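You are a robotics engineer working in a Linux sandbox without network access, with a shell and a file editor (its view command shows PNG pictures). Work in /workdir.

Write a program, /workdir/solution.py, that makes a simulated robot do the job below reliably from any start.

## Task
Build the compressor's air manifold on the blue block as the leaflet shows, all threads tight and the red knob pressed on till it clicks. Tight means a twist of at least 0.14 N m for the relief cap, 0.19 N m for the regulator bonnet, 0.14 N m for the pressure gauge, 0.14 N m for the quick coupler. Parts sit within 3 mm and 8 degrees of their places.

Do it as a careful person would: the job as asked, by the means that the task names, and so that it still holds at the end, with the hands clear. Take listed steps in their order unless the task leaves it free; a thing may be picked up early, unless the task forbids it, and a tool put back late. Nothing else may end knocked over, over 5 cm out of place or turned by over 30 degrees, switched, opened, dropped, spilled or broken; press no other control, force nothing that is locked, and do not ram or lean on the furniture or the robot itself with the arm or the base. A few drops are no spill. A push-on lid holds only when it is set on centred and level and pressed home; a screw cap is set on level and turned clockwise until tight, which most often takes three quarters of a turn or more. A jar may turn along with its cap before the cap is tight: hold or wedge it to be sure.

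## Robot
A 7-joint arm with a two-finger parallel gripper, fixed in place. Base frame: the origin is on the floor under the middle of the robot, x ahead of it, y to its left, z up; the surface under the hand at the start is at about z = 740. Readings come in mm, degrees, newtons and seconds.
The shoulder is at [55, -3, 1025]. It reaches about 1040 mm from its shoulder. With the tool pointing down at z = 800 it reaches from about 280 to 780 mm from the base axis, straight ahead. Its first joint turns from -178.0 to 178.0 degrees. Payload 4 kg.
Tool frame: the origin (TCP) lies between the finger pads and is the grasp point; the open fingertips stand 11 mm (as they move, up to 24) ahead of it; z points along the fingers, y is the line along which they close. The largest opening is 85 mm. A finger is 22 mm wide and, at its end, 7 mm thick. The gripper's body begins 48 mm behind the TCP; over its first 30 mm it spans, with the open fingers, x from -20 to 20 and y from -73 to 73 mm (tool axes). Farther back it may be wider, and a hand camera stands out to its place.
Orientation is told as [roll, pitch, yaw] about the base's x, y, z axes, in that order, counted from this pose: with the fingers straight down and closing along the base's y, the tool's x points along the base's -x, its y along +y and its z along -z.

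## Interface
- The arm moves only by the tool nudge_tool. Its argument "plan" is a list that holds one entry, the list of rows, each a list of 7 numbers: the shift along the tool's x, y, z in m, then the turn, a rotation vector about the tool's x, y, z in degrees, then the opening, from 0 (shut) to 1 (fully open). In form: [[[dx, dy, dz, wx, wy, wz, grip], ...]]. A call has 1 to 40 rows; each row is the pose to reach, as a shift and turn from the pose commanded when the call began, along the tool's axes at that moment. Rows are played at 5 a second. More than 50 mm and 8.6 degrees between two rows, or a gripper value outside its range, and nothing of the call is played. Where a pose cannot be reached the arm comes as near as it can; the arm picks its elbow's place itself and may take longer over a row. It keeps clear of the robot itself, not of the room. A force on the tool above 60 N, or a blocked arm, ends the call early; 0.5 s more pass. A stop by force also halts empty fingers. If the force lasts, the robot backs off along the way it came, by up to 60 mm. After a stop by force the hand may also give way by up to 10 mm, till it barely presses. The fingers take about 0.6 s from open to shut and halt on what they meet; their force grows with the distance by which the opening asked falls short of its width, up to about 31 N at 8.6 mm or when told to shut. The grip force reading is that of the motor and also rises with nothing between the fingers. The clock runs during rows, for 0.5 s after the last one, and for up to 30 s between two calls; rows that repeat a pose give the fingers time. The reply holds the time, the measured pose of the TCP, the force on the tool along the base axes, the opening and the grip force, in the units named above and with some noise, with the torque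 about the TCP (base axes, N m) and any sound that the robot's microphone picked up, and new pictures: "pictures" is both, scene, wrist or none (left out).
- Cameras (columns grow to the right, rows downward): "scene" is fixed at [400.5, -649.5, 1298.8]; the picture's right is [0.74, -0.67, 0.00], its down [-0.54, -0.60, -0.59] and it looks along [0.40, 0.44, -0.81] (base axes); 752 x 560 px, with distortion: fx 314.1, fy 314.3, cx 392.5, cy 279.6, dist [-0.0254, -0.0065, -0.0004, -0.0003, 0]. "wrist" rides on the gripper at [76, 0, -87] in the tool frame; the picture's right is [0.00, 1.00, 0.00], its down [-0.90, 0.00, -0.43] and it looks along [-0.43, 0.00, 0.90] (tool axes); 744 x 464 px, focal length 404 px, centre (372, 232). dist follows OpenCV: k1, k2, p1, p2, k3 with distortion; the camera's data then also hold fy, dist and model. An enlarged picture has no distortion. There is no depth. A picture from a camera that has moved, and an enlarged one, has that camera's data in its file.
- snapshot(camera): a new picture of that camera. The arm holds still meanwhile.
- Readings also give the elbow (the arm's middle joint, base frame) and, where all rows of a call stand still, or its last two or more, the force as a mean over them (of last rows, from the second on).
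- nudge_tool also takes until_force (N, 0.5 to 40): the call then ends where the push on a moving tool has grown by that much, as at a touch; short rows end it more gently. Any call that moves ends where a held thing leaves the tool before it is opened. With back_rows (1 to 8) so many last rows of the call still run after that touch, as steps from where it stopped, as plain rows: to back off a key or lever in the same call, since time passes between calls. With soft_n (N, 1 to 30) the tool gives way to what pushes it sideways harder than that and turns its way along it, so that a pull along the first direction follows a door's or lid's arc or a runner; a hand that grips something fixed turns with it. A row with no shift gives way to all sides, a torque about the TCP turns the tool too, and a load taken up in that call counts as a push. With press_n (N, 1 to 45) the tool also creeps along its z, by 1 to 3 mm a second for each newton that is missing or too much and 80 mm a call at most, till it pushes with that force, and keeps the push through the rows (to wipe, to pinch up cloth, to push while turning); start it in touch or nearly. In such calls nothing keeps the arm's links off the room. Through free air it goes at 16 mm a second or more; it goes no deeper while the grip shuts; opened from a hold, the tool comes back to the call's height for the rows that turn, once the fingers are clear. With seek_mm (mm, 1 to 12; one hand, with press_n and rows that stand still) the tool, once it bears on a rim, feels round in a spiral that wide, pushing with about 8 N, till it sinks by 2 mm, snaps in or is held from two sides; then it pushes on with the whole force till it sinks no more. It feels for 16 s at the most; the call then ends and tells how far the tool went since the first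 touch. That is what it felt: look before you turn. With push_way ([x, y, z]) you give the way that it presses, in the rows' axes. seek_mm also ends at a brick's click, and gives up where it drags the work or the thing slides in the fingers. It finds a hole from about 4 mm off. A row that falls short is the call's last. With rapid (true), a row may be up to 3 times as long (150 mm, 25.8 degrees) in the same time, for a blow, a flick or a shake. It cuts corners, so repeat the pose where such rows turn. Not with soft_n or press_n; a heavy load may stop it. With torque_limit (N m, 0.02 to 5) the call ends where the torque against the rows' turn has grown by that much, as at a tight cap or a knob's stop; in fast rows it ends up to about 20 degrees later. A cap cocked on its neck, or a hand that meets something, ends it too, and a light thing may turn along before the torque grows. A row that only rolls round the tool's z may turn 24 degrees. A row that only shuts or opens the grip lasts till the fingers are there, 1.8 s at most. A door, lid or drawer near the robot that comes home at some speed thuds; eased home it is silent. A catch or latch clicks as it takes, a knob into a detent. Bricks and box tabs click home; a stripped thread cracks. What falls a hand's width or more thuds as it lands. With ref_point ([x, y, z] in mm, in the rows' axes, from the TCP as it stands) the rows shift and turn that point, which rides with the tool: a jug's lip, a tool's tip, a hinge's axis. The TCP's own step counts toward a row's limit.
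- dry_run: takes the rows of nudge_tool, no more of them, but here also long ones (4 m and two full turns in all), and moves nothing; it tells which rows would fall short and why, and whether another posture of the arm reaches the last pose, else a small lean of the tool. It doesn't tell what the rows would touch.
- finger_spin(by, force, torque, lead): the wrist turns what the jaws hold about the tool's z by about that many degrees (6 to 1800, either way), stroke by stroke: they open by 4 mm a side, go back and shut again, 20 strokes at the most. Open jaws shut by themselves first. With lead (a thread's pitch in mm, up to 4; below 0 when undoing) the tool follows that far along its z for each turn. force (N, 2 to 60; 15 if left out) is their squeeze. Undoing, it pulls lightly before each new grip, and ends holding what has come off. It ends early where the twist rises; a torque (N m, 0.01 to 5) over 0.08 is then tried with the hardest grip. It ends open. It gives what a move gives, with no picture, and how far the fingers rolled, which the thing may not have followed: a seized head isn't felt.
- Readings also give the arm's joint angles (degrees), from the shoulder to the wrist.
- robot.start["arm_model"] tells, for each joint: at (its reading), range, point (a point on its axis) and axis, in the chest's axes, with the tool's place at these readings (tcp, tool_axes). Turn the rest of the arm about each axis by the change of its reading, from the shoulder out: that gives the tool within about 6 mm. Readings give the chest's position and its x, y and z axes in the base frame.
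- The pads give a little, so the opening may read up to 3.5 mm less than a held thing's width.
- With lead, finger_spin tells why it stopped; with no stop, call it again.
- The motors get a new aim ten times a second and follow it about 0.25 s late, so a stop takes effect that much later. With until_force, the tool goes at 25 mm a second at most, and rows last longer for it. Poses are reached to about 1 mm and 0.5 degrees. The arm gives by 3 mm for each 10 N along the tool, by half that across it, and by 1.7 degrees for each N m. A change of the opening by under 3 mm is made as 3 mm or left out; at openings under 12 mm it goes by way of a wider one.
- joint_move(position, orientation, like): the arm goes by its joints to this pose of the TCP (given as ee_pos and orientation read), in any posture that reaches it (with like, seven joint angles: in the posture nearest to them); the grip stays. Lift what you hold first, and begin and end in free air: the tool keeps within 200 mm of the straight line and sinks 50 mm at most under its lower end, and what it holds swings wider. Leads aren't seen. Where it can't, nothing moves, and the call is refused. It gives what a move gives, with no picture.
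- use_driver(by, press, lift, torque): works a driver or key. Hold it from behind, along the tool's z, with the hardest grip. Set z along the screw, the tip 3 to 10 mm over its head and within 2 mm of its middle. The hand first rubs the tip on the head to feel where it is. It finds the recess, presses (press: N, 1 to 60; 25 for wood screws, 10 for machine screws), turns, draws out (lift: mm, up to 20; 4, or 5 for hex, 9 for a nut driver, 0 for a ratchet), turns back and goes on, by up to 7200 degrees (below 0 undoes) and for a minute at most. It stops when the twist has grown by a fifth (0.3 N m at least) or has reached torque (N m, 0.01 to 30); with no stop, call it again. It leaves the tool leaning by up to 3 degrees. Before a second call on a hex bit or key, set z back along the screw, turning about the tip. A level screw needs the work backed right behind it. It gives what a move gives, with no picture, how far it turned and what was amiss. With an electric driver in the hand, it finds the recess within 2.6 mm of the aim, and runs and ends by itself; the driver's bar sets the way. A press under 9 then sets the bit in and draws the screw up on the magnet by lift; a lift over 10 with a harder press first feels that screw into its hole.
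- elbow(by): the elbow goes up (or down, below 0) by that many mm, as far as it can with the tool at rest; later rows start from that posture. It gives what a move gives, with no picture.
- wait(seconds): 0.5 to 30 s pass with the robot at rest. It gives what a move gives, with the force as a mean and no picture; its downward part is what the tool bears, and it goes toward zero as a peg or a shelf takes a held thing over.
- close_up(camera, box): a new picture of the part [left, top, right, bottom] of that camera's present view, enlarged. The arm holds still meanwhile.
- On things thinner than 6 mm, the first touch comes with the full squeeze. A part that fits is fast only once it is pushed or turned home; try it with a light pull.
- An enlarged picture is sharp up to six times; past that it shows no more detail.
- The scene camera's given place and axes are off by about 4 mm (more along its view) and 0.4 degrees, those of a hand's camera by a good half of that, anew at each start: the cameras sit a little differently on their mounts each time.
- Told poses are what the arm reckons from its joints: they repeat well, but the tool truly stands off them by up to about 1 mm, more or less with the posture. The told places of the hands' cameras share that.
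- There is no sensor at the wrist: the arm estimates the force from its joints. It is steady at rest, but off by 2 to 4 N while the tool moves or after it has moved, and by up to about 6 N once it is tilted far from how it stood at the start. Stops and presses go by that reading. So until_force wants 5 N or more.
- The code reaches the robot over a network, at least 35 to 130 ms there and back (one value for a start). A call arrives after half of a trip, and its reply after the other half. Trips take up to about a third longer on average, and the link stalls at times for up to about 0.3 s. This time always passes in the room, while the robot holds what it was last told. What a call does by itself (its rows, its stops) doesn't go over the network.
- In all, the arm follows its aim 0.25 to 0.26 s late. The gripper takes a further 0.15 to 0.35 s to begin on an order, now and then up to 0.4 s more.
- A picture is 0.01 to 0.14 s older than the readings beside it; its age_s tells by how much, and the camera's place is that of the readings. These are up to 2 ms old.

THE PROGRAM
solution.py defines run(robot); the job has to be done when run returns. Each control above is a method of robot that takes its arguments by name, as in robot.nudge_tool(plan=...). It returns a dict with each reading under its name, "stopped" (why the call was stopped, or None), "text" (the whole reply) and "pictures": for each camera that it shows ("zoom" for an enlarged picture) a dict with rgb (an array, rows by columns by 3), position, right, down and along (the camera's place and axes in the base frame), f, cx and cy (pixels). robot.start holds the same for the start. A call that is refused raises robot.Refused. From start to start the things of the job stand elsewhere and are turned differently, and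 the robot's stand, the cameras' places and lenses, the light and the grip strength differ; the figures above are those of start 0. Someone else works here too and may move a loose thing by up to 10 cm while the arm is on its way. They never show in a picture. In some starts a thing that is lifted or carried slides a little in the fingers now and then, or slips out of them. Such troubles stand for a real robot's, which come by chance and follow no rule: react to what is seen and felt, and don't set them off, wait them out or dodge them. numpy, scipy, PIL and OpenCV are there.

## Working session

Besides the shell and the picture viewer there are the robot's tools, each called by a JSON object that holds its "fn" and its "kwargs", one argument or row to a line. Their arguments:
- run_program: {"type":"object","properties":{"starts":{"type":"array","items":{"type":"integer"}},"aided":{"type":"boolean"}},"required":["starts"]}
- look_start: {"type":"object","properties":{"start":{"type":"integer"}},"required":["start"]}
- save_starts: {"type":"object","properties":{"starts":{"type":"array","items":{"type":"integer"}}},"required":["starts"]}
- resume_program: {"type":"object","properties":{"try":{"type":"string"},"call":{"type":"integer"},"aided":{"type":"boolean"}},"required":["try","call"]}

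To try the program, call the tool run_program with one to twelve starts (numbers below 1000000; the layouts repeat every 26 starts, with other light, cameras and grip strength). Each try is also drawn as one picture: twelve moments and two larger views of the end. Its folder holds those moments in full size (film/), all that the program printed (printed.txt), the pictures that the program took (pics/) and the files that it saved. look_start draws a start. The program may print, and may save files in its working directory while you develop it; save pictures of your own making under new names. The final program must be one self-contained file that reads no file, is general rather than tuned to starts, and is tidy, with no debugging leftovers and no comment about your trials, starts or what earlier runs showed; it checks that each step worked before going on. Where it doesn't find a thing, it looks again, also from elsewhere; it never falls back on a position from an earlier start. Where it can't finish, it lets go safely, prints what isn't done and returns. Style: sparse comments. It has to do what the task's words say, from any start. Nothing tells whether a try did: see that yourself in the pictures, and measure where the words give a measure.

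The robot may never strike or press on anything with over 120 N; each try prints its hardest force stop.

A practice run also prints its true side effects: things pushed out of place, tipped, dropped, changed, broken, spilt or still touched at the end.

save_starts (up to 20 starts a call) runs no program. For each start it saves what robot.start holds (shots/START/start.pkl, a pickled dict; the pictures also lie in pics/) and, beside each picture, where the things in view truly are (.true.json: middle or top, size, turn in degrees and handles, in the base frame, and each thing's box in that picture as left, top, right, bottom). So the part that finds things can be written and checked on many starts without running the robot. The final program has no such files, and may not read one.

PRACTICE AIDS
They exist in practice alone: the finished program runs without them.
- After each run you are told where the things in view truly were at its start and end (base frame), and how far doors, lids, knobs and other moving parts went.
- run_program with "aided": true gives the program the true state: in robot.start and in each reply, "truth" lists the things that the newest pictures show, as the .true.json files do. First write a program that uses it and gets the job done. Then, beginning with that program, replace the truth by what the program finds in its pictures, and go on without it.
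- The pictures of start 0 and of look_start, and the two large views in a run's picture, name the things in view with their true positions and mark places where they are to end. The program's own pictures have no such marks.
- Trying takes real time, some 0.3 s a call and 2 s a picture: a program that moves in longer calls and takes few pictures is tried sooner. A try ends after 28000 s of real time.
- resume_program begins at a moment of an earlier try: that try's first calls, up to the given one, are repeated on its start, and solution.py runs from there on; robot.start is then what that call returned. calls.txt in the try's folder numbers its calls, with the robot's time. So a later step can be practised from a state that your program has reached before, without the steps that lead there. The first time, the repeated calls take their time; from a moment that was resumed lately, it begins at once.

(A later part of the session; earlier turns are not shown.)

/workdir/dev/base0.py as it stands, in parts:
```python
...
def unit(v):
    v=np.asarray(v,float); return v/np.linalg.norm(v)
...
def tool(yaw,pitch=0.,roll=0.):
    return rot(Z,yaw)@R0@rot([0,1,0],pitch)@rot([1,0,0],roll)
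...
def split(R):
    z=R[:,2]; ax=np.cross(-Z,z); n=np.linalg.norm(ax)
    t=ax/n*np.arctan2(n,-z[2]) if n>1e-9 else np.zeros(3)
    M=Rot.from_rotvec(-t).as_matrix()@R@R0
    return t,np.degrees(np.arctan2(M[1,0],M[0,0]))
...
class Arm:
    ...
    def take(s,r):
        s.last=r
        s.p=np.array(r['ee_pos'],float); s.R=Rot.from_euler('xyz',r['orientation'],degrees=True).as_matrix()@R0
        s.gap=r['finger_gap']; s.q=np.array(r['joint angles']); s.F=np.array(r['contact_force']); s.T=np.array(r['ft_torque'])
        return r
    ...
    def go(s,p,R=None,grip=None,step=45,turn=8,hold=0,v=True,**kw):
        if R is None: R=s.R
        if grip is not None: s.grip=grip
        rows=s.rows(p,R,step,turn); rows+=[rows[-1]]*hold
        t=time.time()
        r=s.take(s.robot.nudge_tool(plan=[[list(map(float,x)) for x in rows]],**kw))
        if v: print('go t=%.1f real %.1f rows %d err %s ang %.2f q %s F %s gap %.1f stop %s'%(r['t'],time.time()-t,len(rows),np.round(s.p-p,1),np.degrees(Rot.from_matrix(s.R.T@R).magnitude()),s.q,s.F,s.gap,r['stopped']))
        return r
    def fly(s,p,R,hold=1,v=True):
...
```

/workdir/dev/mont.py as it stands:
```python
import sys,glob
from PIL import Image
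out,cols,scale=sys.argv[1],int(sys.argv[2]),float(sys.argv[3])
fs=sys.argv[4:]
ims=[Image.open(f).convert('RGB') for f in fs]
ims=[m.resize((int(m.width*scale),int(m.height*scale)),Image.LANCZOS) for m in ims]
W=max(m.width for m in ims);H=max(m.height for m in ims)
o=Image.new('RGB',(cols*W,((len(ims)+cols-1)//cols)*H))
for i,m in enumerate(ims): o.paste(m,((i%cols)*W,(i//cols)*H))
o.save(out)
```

{"fn": "run_program", "kwargs": {
  "starts": [0],
  "aided": true
}}

```text
start 0: the program ran to its end; ended at 85 s after 77 calls; force stops 0; side effects: none; picture: runs/006_start0/film.png
truly, at the start (base frame, mm): relief poppet middle [521.0, -45.0, 746.0], turned -92.0 degrees; small spring middle [719.0, 103.0, 776.0], turned -160.0 degrees; valve pin middle [861.0, 155.0, 755.0], turned -132.0 degrees; regulator piston middle [789.0, 153.0, 756.0], turned -33.0 degrees; large spring middle [725.0, 1.0, 780.0], turned 176.0 degrees; relief cap middle [591.0, 87.0, 753.0], turned -44.0 degrees; regulator bonnet middle [734.0, -137.0, 763.0], turned -162.0 degrees; regulator knob middle [654.0, -145.0, 752.0], turned 52.0 degrees; pressure gauge middle [596.0, -336.0, 760.0], turned 133.0 degrees; quick coupler middle [687.0, -451.0, 752.0], turned -28.0 degrees; quick coupler middle [537.0, -471.0, 752.0], turned 113.0 degrees
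truly, at the end (base frame, mm): relief poppet middle [521.0, -45.0, 746.0], turned -92.0 degrees; small spring middle [719.0, 103.0, 776.0], turned -160.0 degrees; regulator piston middle [789.0, 153.0, 756.0], turned -33.0 degrees; large spring middle [725.0, 1.0, 780.0], turned 176.0 degrees; relief cap middle [591.0, 87.0, 753.0], turned -44.0 degrees; regulator bonnet middle [734.0, -137.0, 763.0], turned -162.0 degrees; regulator knob middle [654.0, -145.0, 752.0], turned 52.0 degrees; pressure gauge middle [596.0, -336.0, 760.0], turned 133.0 degrees; quick coupler middle [687.0, -451.0, 752.0], turned -28.0 degrees; quick coupler middle [537.0, -471.0, 752.0], turned 113.0 degrees; manifold leaflet middle [911.0, -109.0, 873.0], turned -91.0 degrees; beech dowel middle [770.0, -570.0, 811.0], turned 180.0 degrees; beech dowel middle [770.0, -610.0, 811.0], turned 180.0 degrees; long slat middle [637.0, -645.0, 751.0], turned -90.0 degrees; long slat middle [693.0, -645.0, 751.0], turned -90.0 degrees; long slat middle [581.0, -645.0, 751.0], turned -90.0 degrees
err [0.4 0.3 0.1] ang 0.17 q [-58.9  33.9 -43.6  99.8  23.6  32.5   7.5] F [ 1.5 -1.8  1.6] gap 85.1 stop None
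fly t=23.1 err [-0.  -0.1 -0.7] ang 0.41 q [-40.4  52.1 -51.3  63.9  38.5  80.4  65.2] F [-1.2 -3.   0.5] gap 85.1 stop None
fly t=29.8 err [-0.  -0.8 -0.7] ang 0.48 q [-48.6  46.9 -15.9  66.7  -8.6  70.7 -79.8] F [-0.7 -2.5  0. ] gap 85.1 stop None
fly t=32.6 err [0.  1.  0.3] ang 0.28 q [   9.5   39.9   -5.6   75.4   29.2   73.5 -114.4] F [-0.2  0.4 -2.4] gap 85.1 stop None
fly t=36.6 err [ 0.   0.1 -0.7] ang 0.21 q [-34.3  24.9 -37.9 110.1  31.5  27.4 -23.2] F [ 2.4 -0.2  0.2] gap 85.1 stop None
fly t=39.9 err [-0.6 -0.4  0.3] ang 0.41 q [-26.2  49.1 -54.5  71.6  38.9  78.3  43.8] F [-0.9 -0.1 -1.8] gap 85.1 stop None
fly t=46.0 err [-0.4 -0.6 -0.2] ang 0.37 q [-38.1  50.4 -25.3  64.9  -4.5  76.1 -68.9] F [ 0.9 -2.2 -1. ] gap 85.1 stop None
fly t=48.4 err [ 0.3 -0.5  0.2] ang 0.32 q [-56.6  37.5 -29.5 104.2 -26.7  40.6 -76.5] F [ 0.4 -1.9  0.5] gap 85.1 stop None
fly t=51.7 err [ 0.3 -0.2  0.1] ang 0.10 q [  15.7   35.3    2.7   97.1   27.3   56.9 -120.4] F [-0.4 -0.8 -3.4] gap 85.1 stop None
fly t=55.6 err [-0.7 -0.2 -1. ] ang 0.20 q [-17.6  52.8 -29.1  65.8  22.2  81.9 -10.5] F [ 1.  -1.6 -1.9] gap 85.1 stop None
fly t=59.5 err [0.4 0.8 0.8] ang 0.10 q [  25.8   45.8    1.9   69.3   21.8   76.6 -121.7] F [-0.1  0.6  0. ] gap 85.1 stop None
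fly t=62.9 err [-0.5 -1.   0.4] ang 0.24 q [-11.6  67.5 -23.7  32.    4.  100.6 -46.5] F [-1.  -2.  -1.3] gap 85.1 stop None
fly t=64.8 err [-59.3 -35.8 -30.8] ang 22.62 q [  1.5  75.  -15.2   1.1   6.3 111.  -74.7] F [ 1.2 -1.4 -0.9] gap 85.1 stop None
fly t=67.1 err [0.3 0.8 0.2] ang 0.20 q [-15.9  66.1 -19.5  33.1 -12.2  81.2 -90.1] F [ 0.8 -2.1 -1.6] gap 85.1 stop None
fly t=68.5 err [-0.8  0.5 -0.8] ang 0.41 q [ -14.3   70.1  -17.2   20.6  -13.2   84.6 -100. ] F [ 2. -2.  1.] gap 85.1 stop None
fly t=70.2 err [ 0.2 -0.6  0.2] ang 0.35 q [-19.7  63.4 -20.6  40.5 -11.7  82.8 -78.9] F [ 1.7 -3.2  0.1] gap 85.1 stop None
fly t=72.3 err [-0.3 -0.1  0.7] ang 0.44 q [-34.1  47.2 -18.9  72.5 -18.8  58.3 -89.3] F [ 1.9 -3.1  1.7] gap 85.1 stop None
fly t=77.0 err [1.2 1.3 0. ] ang 0.45 q [-33.4  40.6 -33.7  77.8  24.1  43.6  -2.6] F [2.3 0.4 1.7] gap 85.1 stop None
fly t=78.4 err [-0.5 -0.9  0.2] ang 0.20 q [-41.9  34.4 -35.7  96.9  25.4  31.3  -3.9] F [ 1.2 -2.3 -0.7] gap 85.1 stop None
fly t=84.6 err [-0.4  1.8 -0.7] ang 0.37 q [-36.   81.  -57.5   3.   30.3 112.3 -63.4] F [-1.2 -1.   1.1] gap 85.1 stop None
```

```bash
cd /workdir; ls runs/006_start0; f=($(ls runs/006_start0/pics/*zoom.png)); echo ${#f[@]}; python3 dev/mont.py pics/m.png 2 1 ${f[@]:0:4} ${f[@]:13:4}; python3 dev/mont.py pics/m2.png 2 1 ${f[@]:17:8};  python3 dev/mont.py pics/m3.png 2 1 ${f[@]:4:2} ${f[@]:7:6}
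```

```text
calls.txt
film
film.png
log.pkl
pics
printed.txt
solution.py
25
```

View /workdir/pics/m.png

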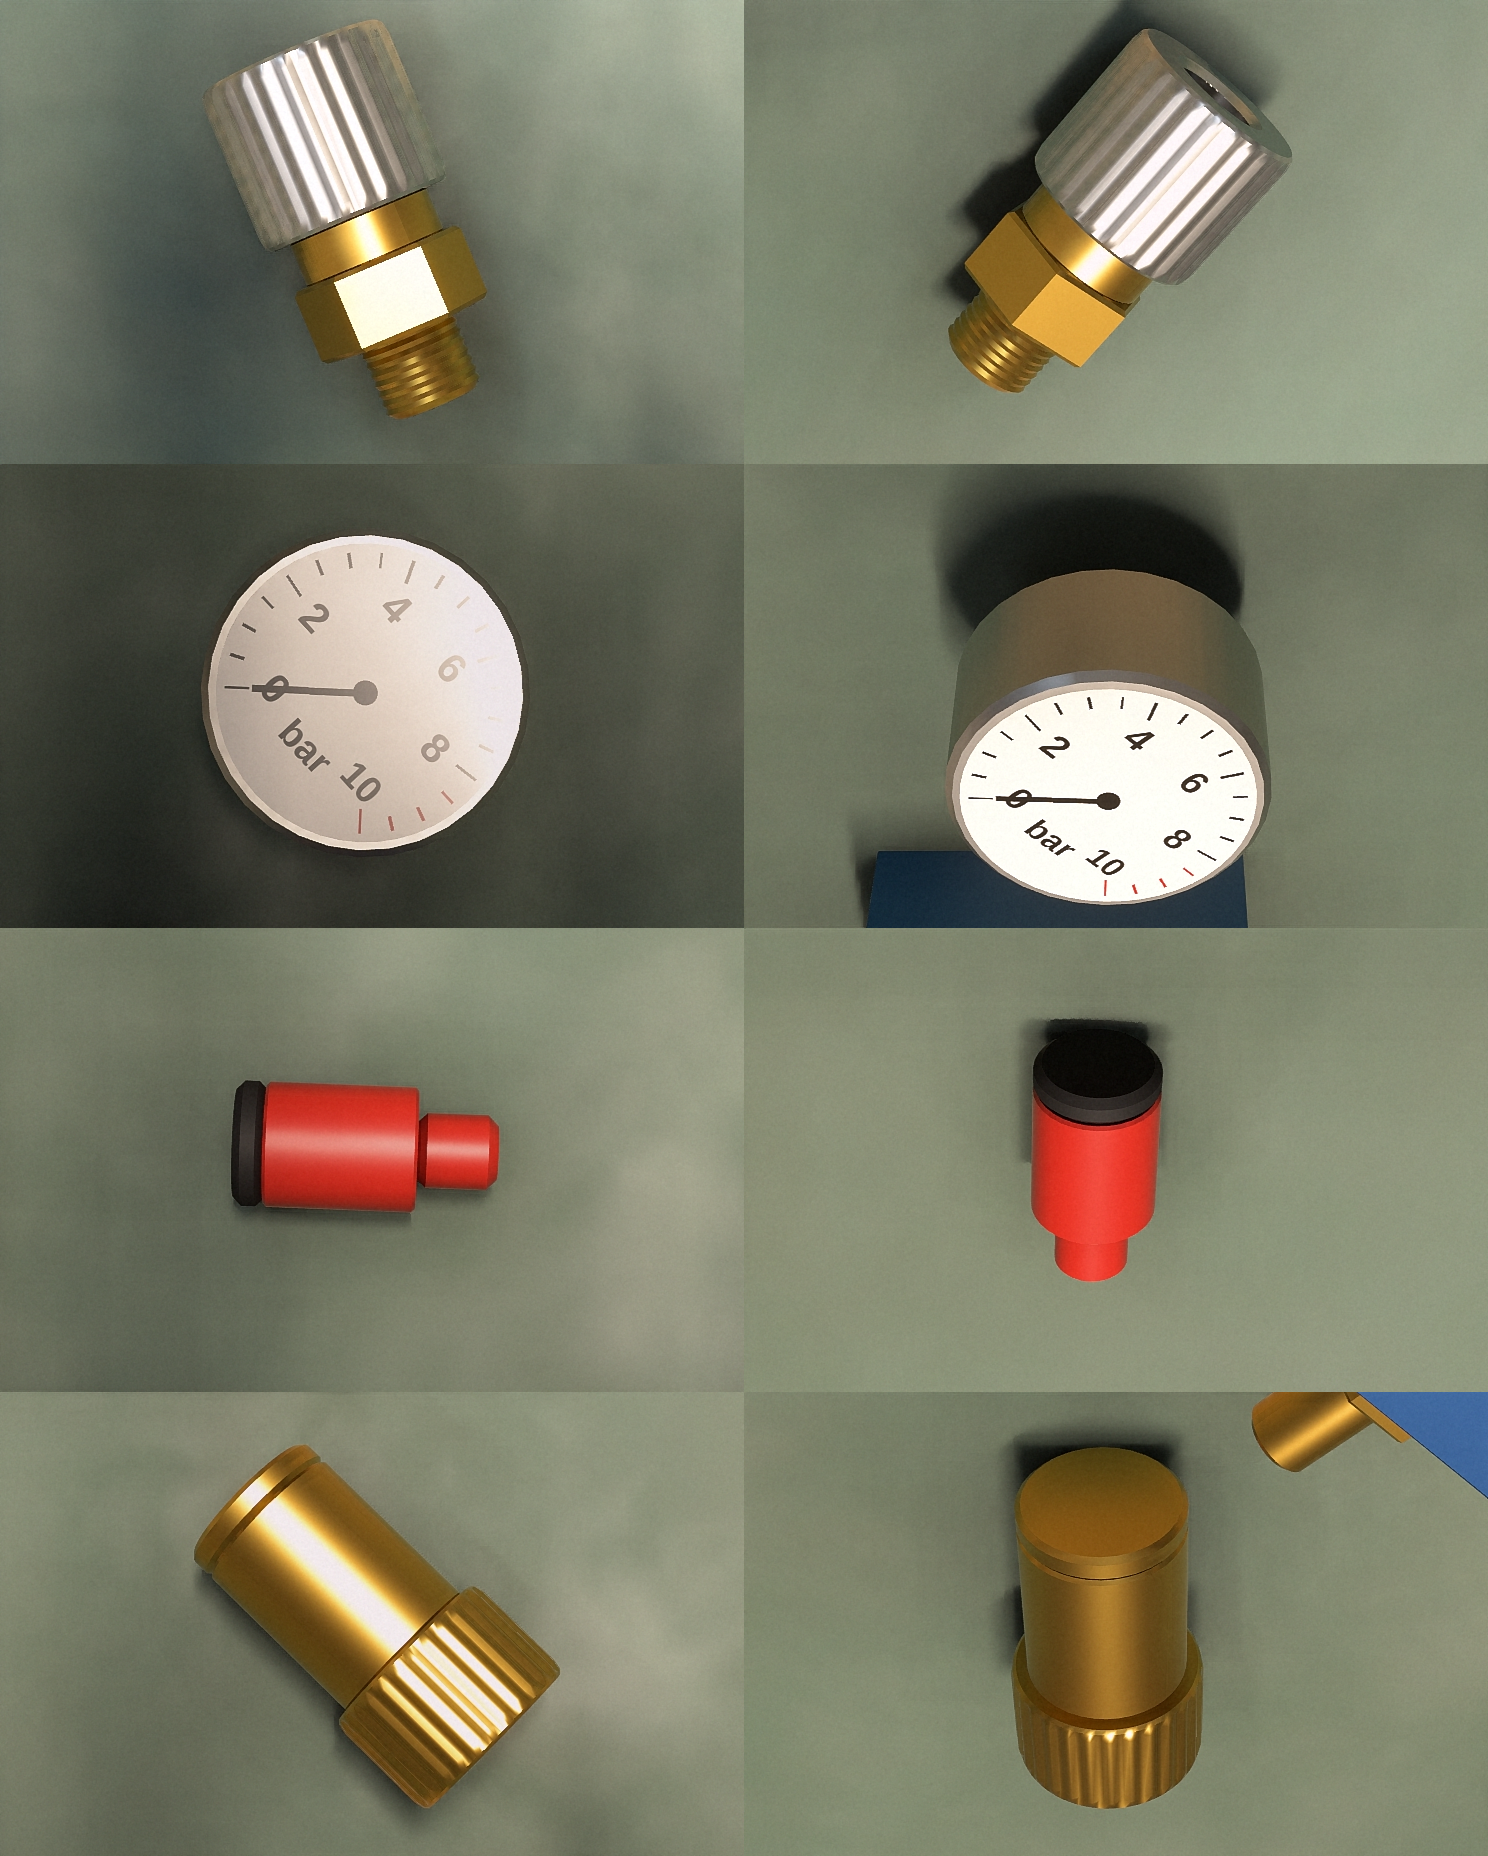

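View /workdir/pics/m2.png

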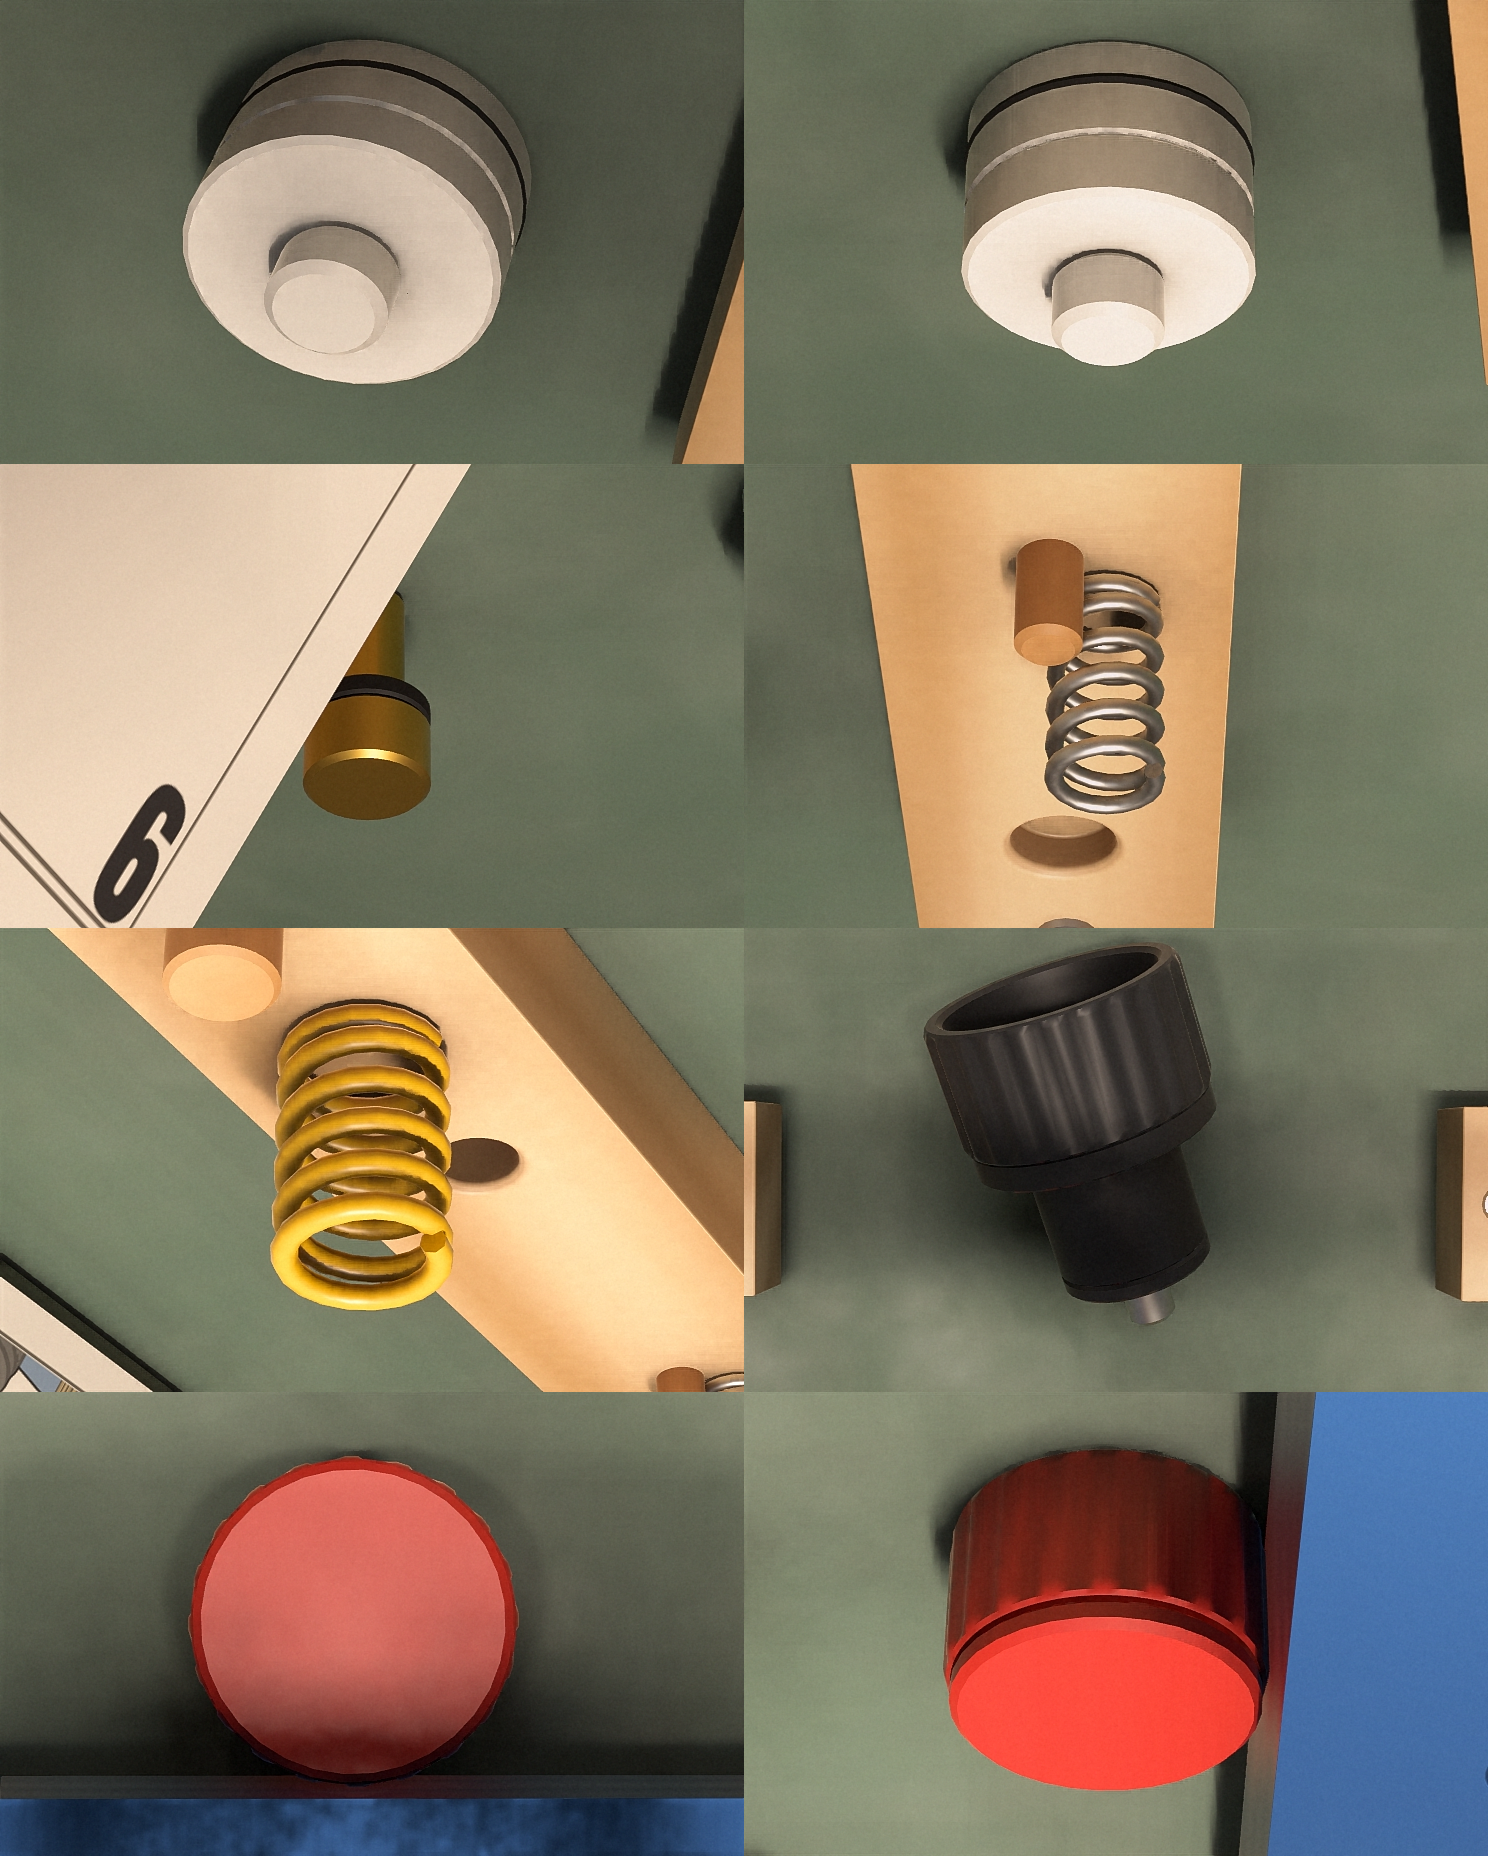

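View /workdir/pics/m3.png

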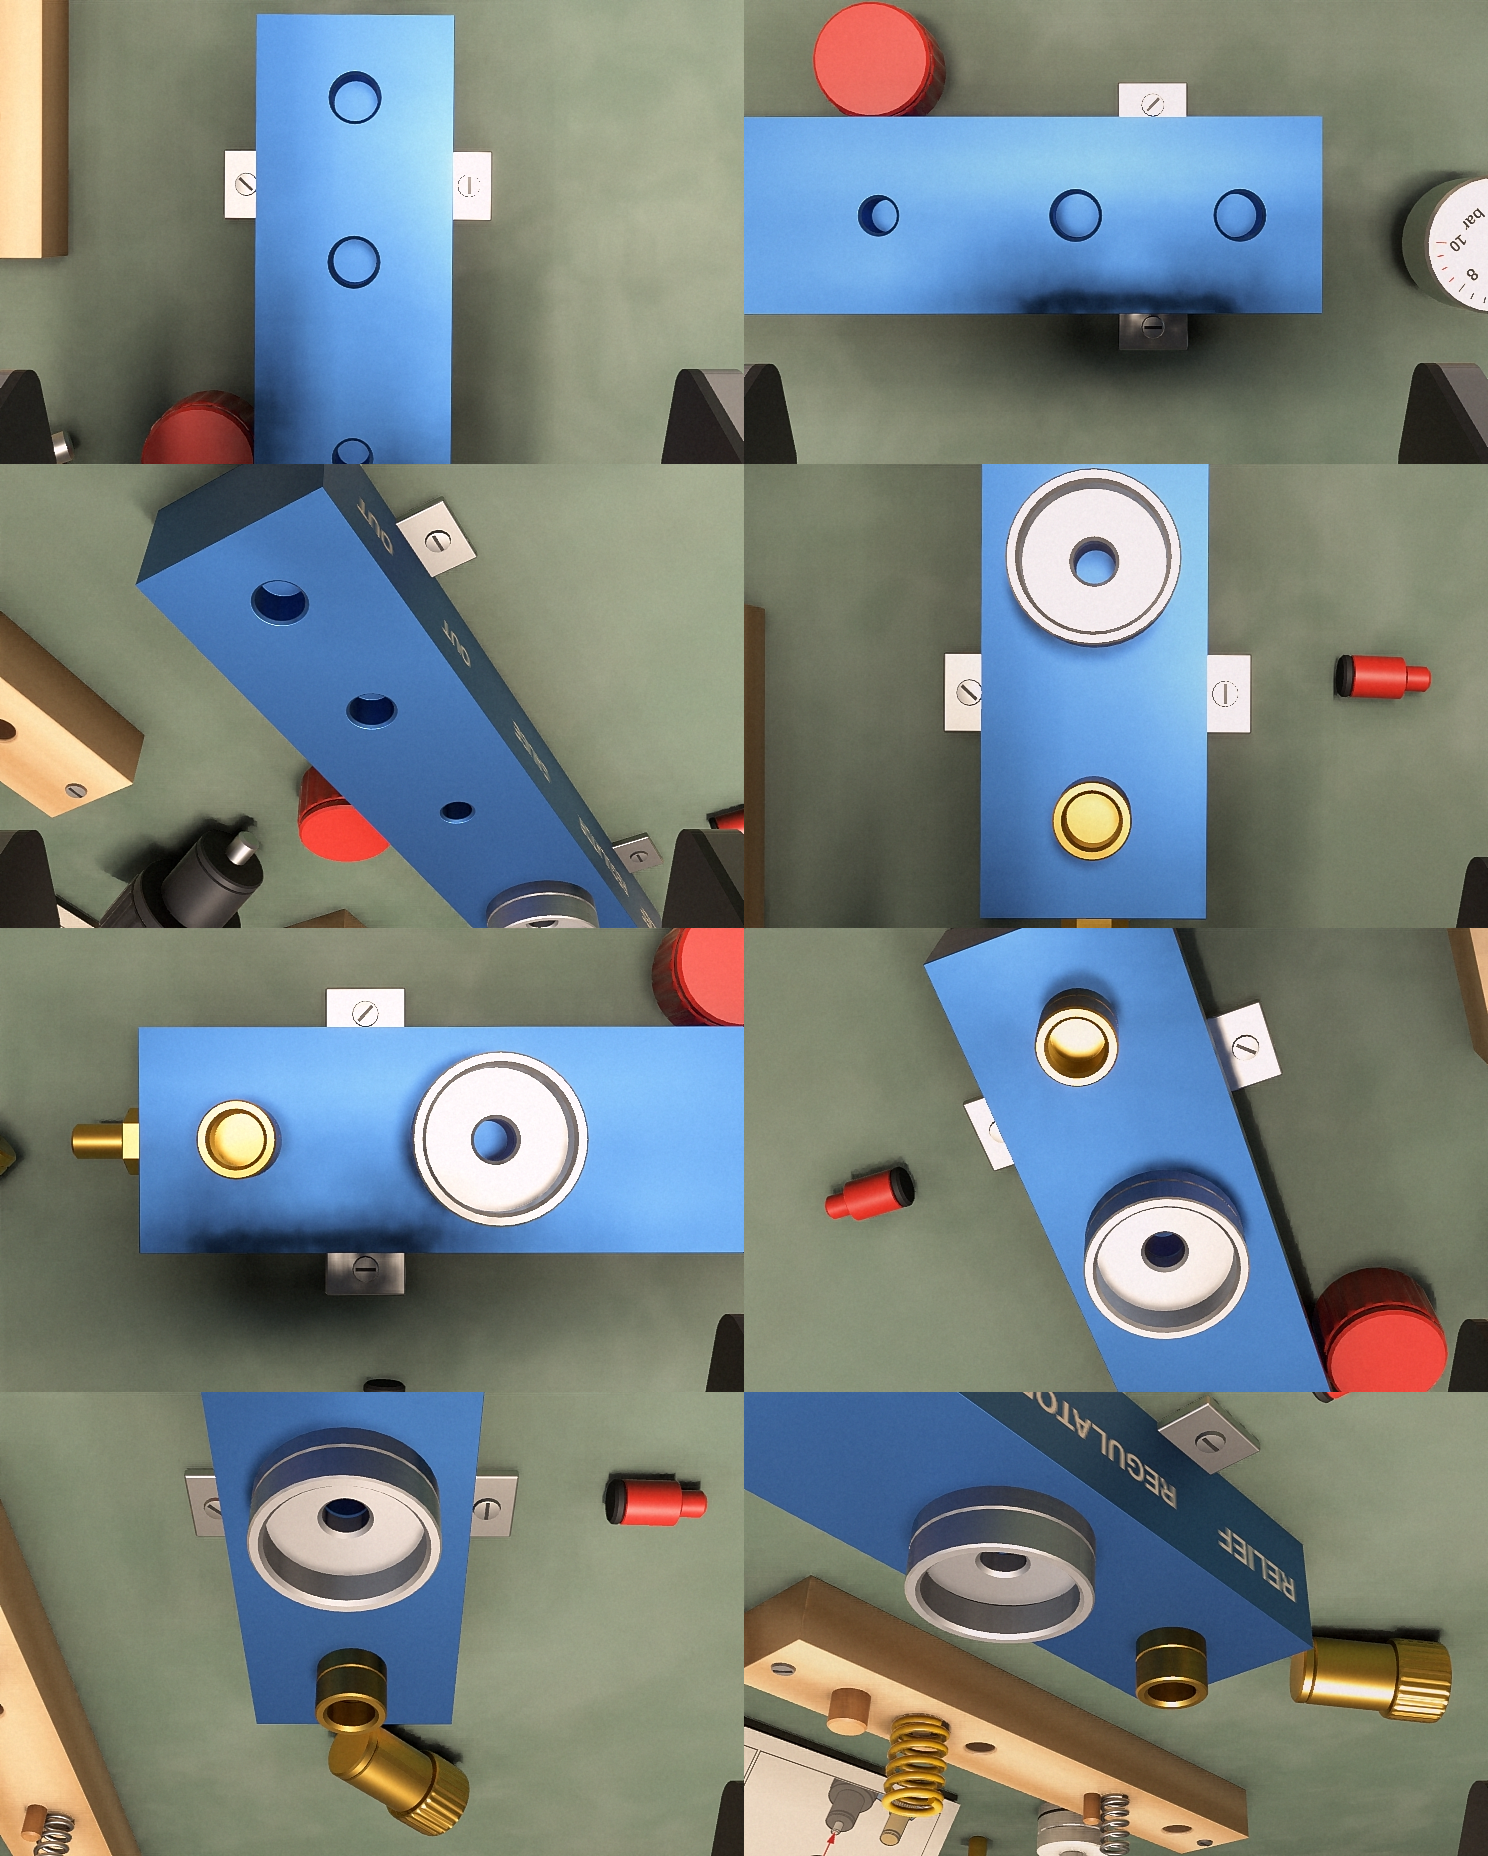

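```bash
cd /workdir
cat > dev/meas.py <<'E'
import numpy as np, pickle, cv2
from scipy.spatial.transform import Rotation as Rot
from scipy.ndimage import map_coordinates, gaussian_filter
from scipy.optimize import least_squares
def campose(c,cal=np.zeros(6)):
    A=np.array([c['right'],c['down'],c['along']],float).T
    U,_,Vt=np.linalg.svd(A); A=U@Vt
    return np.array(c['position'],float)+A@cal[:3], A@Rot.from_rotvec(np.radians(cal[3:])).as_matrix()
def proj(c,P,cal=np.zeros(6)):
    p,A=campose(c,cal); d=(P-p)@A
    return np.stack([c['cx']+c['f']*d[...,0]/d[...,2],c['cy']+c['f']*d[...,1]/d[...,2]],-1)
def back(c,uv,z,cal=np.zeros(6)):
    p,A=campose(c,cal); uv=np.asarray(uv,float)
    d=np.stack([(uv[...,0]-c['cx'])/c['f'],(uv[...,1]-c['cy'])/c['f'],np.ones(uv.shape[:-1])],-1)@A.T
    return p+d*((z-p[2])/d[...,2])[...,None]
def search(img,uv,n,R):
    s=np.arange(-R-1,R+1.01,0.5)
    Q=uv[:,None]+n[:,None]*s[None,:,None]
    v=np.stack([map_coordinates(img[...,k],[Q[...,1],Q[...,0]],order=1,mode='nearest') for k in range(3)],-1)
    g=np.linalg.norm(v[:,2:]-v[:,:-2],axis=-1); s=s[1:-1]
    i=np.argmax((g*np.exp(-0.5*(s/R)**2))[:,1:-1],1)+1; k=np.arange(len(uv))
    a,b,c=g[k,i-1],g[k,i],g[k,i+1]
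    off=np.clip(0.5*(a-c)/np.minimum(a-2*b+c,-1e-6),-1,1)*0.5
    H,W=img.shape[:2]
    ok=(uv[:,0]>R)&(uv[:,0]<W-R)&(uv[:,1]>R)&(uv[:,1]<H-R)
    return s[i]+off,b*ok
def rect(c,o,ex,ey,w,h,res,cal=np.zeros(6)):
    X,Y=np.meshgrid(np.arange(w[0],w[1],1/res),np.arange(h[0],h[1],1/res))
    uv=proj(c,o+X[...,None]*ex+Y[...,None]*ey,cal).astype(np.float32)
    return cv2.remap(c['rgb'],uv[...,0],uv[...,1],cv2.INTER_CUBIC)
E
cat > dev/m1.py <<'E'
import sys; sys.path.insert(0,'dev')
from meas import *
L=pickle.load(open('runs/006_start0/log.pkl','rb'))
V=[v[1] for v in L['ports']+L['cup']]
def tri(obs):
    A=np.zeros((3,3));b=np.zeros(3)
    for c,uv in obs:
        p,M=campose(c); d=M@np.array([(uv[0]-c['cx'])/c['f'],(uv[1]-c['cy'])/c['f'],1]); d/=np.linalg.norm(d)
        Q=np.eye(3)-np.outer(d,d); A+=Q; b+=Q@p
    return np.linalg.solve(A,b).round(1)
print(tri([(V[0],(355,97)),(V[1],(496,215)),(V[3],(280,139))]))
print(tri([(V[0],(354,262)),(V[1],(332,215)),(V[3],(372,247))]))
print(tri([(V[1],(134,215)),(V[3],(457,348))]))
print(tri([(V[4],(349,92)),(V[5],(501,210)),(V[6],(422,339)),(V[7],(344,154))]))
print(tri([(V[4],(348,357)),(V[5],(236,211)),(V[6],(332,118)),(V[7],(351,320))]))
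print(tri([(V[0],(257,14)),(V[1],(578,117)),(V[3],(136,120))]))
print(tri([(V[0],(454,15)),(V[1],(578,313)),(V[3],(322,24))]))
print(tri([(V[4],(237,453)),(V[5],(139,99)),(V[7],(257,331))]))
E
python3 dev/m1.py
```

```text
[ 606.  -260.   773.9]
[ 606.  -209.1  773.8]
[ 606.4 -146.1  772.3]
[605.3 -73.4 789.3]
[605.   -6.4 789.4]
[ 636.3 -285.3  773.8]
[ 575.7 -285.2  774.4]
[636.4  21.3 774.2]
```

```bash
cd /workdir; cat > dev/m2.py <<'E'
import sys; sys.path.insert(0,'dev')
from meas import *
L=pickle.load(open('runs/006_start0/log.pkl','rb'))
V=[v[1] for v in L['ports']+L['cup']]
names='x y yaw z hl hw y1 y2 y3 yc yn r12 r3 zc zn rc rn'.split()
x0=np.array([606,-132,0,774,153,30.3,-128,-77,-14,58.6,125.6,7.9,6.3,15.5,15.5,21,9.3]+[0]*6,float)
t=np.linspace(0,2*np.pi,60,endpoint=False)
def model(x):
    X,Y,yaw,z,hl,hw,y1,y2,y3,yc,yn,r12,r3,zc,zn,rc,rn=x[:17]
    P=[];T=[]
    for y,r,h in((y1,r12,0),(y2,r12,0),(y3,r3,0),(yc,rc,zc),(yn,rn,zn)):
        P.append(np.c_[r*np.cos(t),y+r*np.sin(t),h+0*t]);T.append(np.c_[-np.sin(t),np.cos(t),0*t])
    s=np.linspace(-.97,.97,100)
    for sg in(-1,1):
        P.append(np.c_[sg*hw+0*s,hl*s,0*s]);T.append(np.c_[0*s,1+0*s,0*s])
        P.append(np.c_[hw*s,sg*hl+0*s,0*s][::3]);T.append(np.c_[1+0*s,0*s,0*s][::3])
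    R=Rot.from_euler('z',yaw,degrees=True).as_matrix()
    return np.vstack(P)@R.T+[X,Y,z],np.vstack(T)@R.T
x=x0.copy()
I=[gaussian_filter(c['rgb'].astype(np.float32),(.7,.7,0)) for c in V]
for R in(12,10,8,6,4,3,2,2,2):
    P,T=model(x);O=[]
    for c,im in zip(V,I):
        uv=proj(c,P,x[17:]);d=proj(c,P+.01*T,x[17:])-uv;n=np.c_[-d[:,1],d[:,0]];n/=np.linalg.norm(n,axis=1)[:,None]
        s,g=search(im,uv,n,R);ok=g>8
        O.append((ok,(uv+n*s[:,None])[ok],n[ok]))
    def res(x):
        P,_=model(x)
        return np.concatenate([((proj(c,P[ok],x[17:])-q)*n).sum(1) for c,(ok,q,n) in zip(V,O)]+[x[17:]*.01])
    r=least_squares(res,x,loss='cauchy',f_scale=R/4);x=r.x
print(dict(zip(names,x.round(2).tolist())),x[17:].round(2),np.median(abs(r.fun)))
np.save('dev/cal0.npy',x[17:])
P,T=model(x);out=[]
for c in V:
    im=c['rgb'].copy()
    for u,v in proj(c,P,x[17:]): 
        if 0<=u<743 and 0<=v<463: im[int(round(v)),int(round(u))]=(255,0,255)
    out.append(im)
cv2.imwrite('pics/m.png',np.vstack([np.hstack([out[1],out[3]]),np.hstack([out[6],out[8]])])[...,::-1])
E
python3 dev/m2.py
```

```text
{'x': 603.97, 'y': -132.15, 'yaw': -0.04, 'z': 776.99, 'hl': 151.97, 'hw': 29.83, 'y1': -127.11, 'y2': -77.4, 'y3': -17.64, 'yc': 58.2, 'yn': 124.44, 'r12': 7.95, 'r3': 6.26, 'zc': 14.04, 'zn': 14.04, 'rc': 19.59, 'rn': 7.75} [ 2.66  0.88  2.42 -0.13 -0.08  0.05] 0.3222331409356368
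```

View /workdir/pics/m.png

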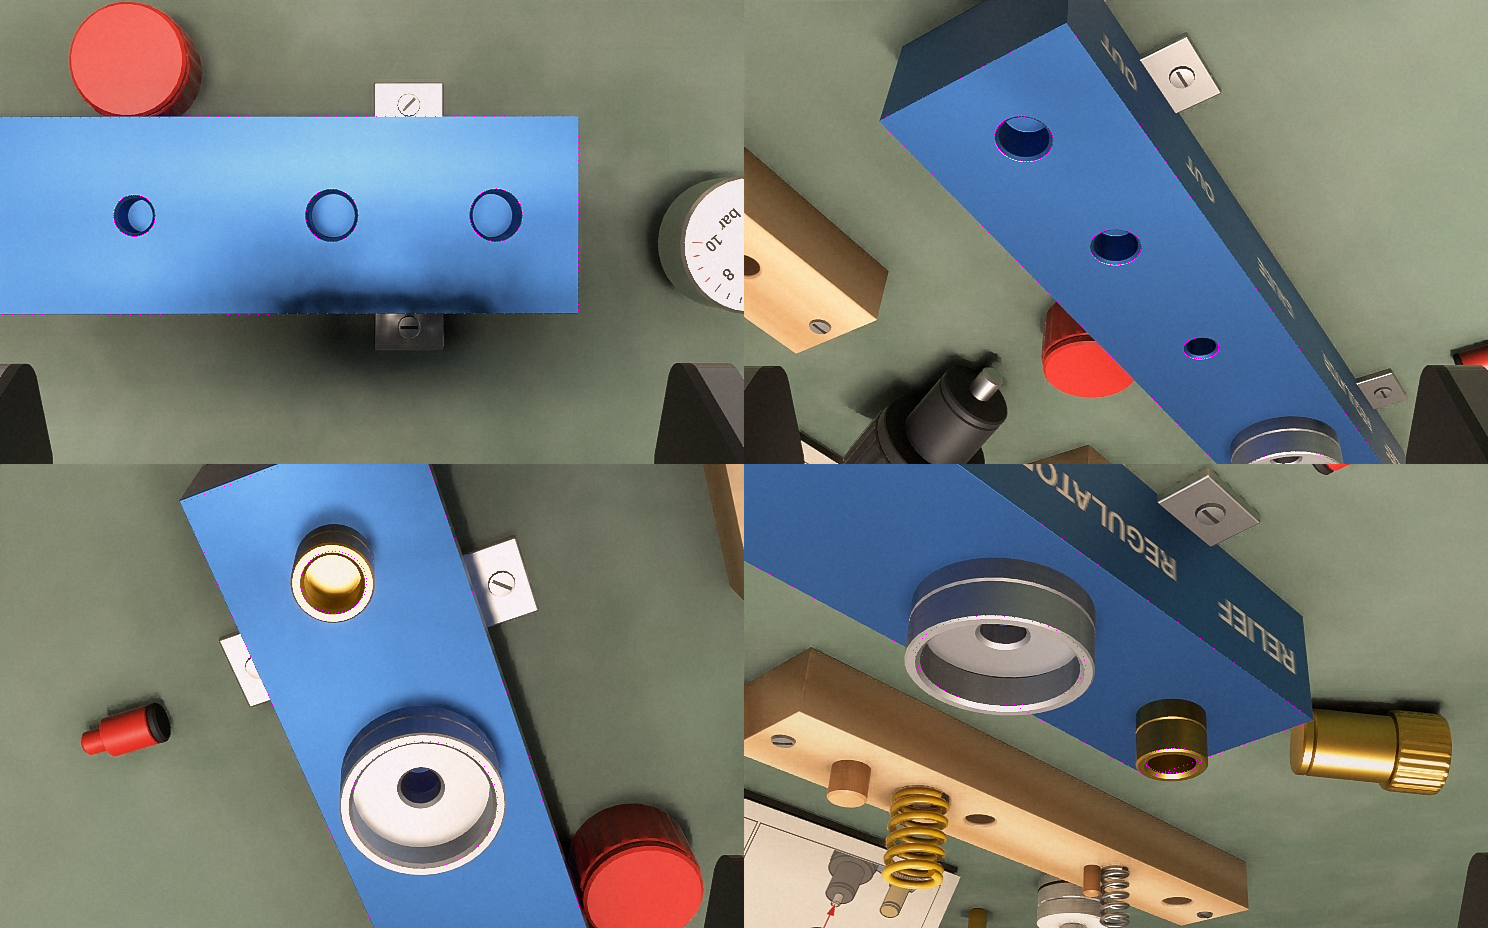

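```bash
cd /workdir; cat > dev/m3.py <<'E'
import sys; sys.path.insert(0,'dev')
from meas import *
L=pickle.load(open('runs/006_start0/log.pkl','rb')); cal=np.load('dev/cal0.npy')
def panel(c,o,a,h,w,res=10):
    a=np.array(a,float);a/=np.linalg.norm(a);p,_=campose(c,cal);o=np.array(o,float)
    e=np.cross(a,p-o);e/=np.linalg.norm(e)
    print('view angle to axis',np.degrees(np.arccos(a@(p-o)/np.linalg.norm(p-o))))
    im=rect(c,o,a,e,(-h,h),(-w,w),res,cal).copy()
    for k in range(-h,h+1):
        x=int((k+h)*res)
        cv2.line(im,(x,0),(x,12 if k%5==0 else 5),(255,255,0),1)
        if k%5==0:
            im[::4,min(x,im.shape[1]-1)]=(0,255,255); cv2.putText(im,str(k),(x-8,26),0,.4,(255,255,0))
    for k in range(-w,w+1):
        y=int((k+w)*res)
        cv2.line(im,(0,y),(12 if k%5==0 else 5,y),(255,255,0),1)
        if k%5==0:
            im[min(y,im.shape[0]-1),::4]=(0,255,255); cv2.putText(im,str(k),(14,y+4),0,.4,(255,255,0))
    return im
def ax(yaw,el=0): 
    y,e=np.radians([yaw,el]);return [np.cos(y)*np.cos(e),np.sin(y)*np.cos(e),np.sin(e)]
P=[panel(L['coupler'][0][1],[537,-471,753.4],ax(113+180-45*0-0+0-0+0) if 0 else ax(-67),35,18),
   panel(L['poppet'][0][1],[521,-45,747],ax(178),17,9,20),
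   panel(L['cap'][0][1],[591,87,754],ax(-44,-4),35,18),
   panel(L['bonnet'][0][1],[734,-137,764],ax(-162,-18),46,30,7.5)]
H=max(p.shape[0] for p in P);W=max(p.shape[1] for p in P)
P=[np.pad(p,((0,H-p.shape[0]),(0,W-p.shape[1]),(0,0))) for p in P]
cv2.imwrite('pics/m.png',np.vstack([np.hstack(P[:2]),np.hstack(P[2:])])[...,::-1])
E
python3 dev/m3.py
```

```text
view angle to axis 90.26880802416433
view angle to axis 89.36223133375898
view angle to axis 94.47143397876258
view angle to axis 108.38904181945365
```

View /workdir/pics/m.png

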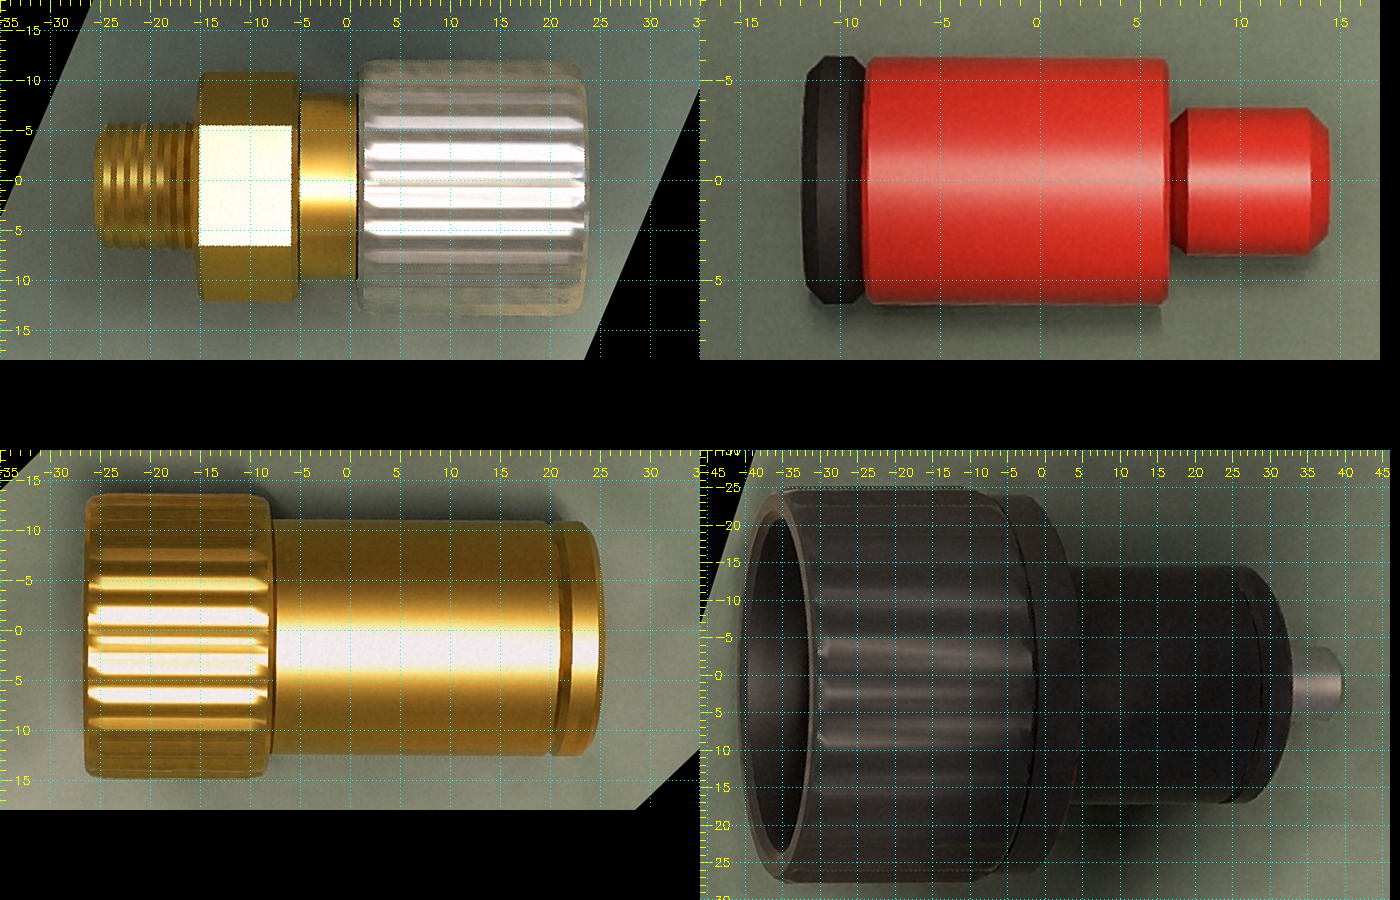

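```bash
cd /workdir
cat >> dev/base0.py <<'E'
def tipz(g): return 11+57.15*(np.cos(np.arcsin((g/2-5)/57.15))-0.755)
def frame(z,x):
    z=unit(z); x=unit(np.asarray(x,float)-z*(z@x)); return np.c_[x,np.cross(z,x),z]
def pr(tag,r): print(tag,'|',r['text'].replace('\n',' ; ').split('; joint angles')[0], '|', {k:v for k,v in r.items() if k not in('text','pictures','t','ee_pos','orientation','contact_force','ft_torque','finger_gap','grasp_force','joint angles','elbow','chest position','chest axes','truth')})
def tr(r,name): print('   truth',[(t['centre'],t['tilt'],t['yaw'],t['foot_top_z']) for t in r.get('truth',[]) if name in t['name']])
E
cat dev/base0.py - > solution.py <<'E'
def run(robot):
    a=Arm(robot)
    R=tool(130)
    a.fly([450,-300,850],R)
    for g in (1,.6,.3,0.0):
        a.go([450,-300,775],R,grip=g,hold=4)
        r=a.go([450,-300,745],R,step=2,until_force=6); pr('touch',r)
        r=a.take(robot.wait(seconds=.5)); pr('wait',r)
        a.go([450,-300,775],R)
    a.go([450,-300,900],R,grip=.7)
    # gauge
    R=tool(180)
    a.fly([596,-336,900],R)
    a.go([596,-336,800],R,hold=1,pictures='wrist')
    a.go([596,-336,780],R,hold=1,step=10)
    pr('close',a.go(a.p,R,grip=.3))
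    a.go([596,-336,870],R,hold=1,pictures='both')
    a.fly([604,-149.8,870],R)
    r=a.go([604,-149.8,822],R,hold=1,pictures='both'); tr(r,'gauge')
    r=a.go([604,-149.8,800],R,step=2,until_force=6,pictures='both'); pr('touch',r); tr(r,'gauge')
    robot.close_up(camera='scene',box=[280,190,350,260])
    for i in range(3):
        r=a.take(robot.finger_spin(by=360,force=25,torque=.25,lead=1.0)); pr('spin',r)
        r=robot.close_up(camera='scene',box=[280,190,350,260]); tr(r,'gauge')
    a.grip=.7
    r=a.go(a.p+[0,0,80],pictures='both'); tr(r,'gauge')
E
```

```text
(no output)
```

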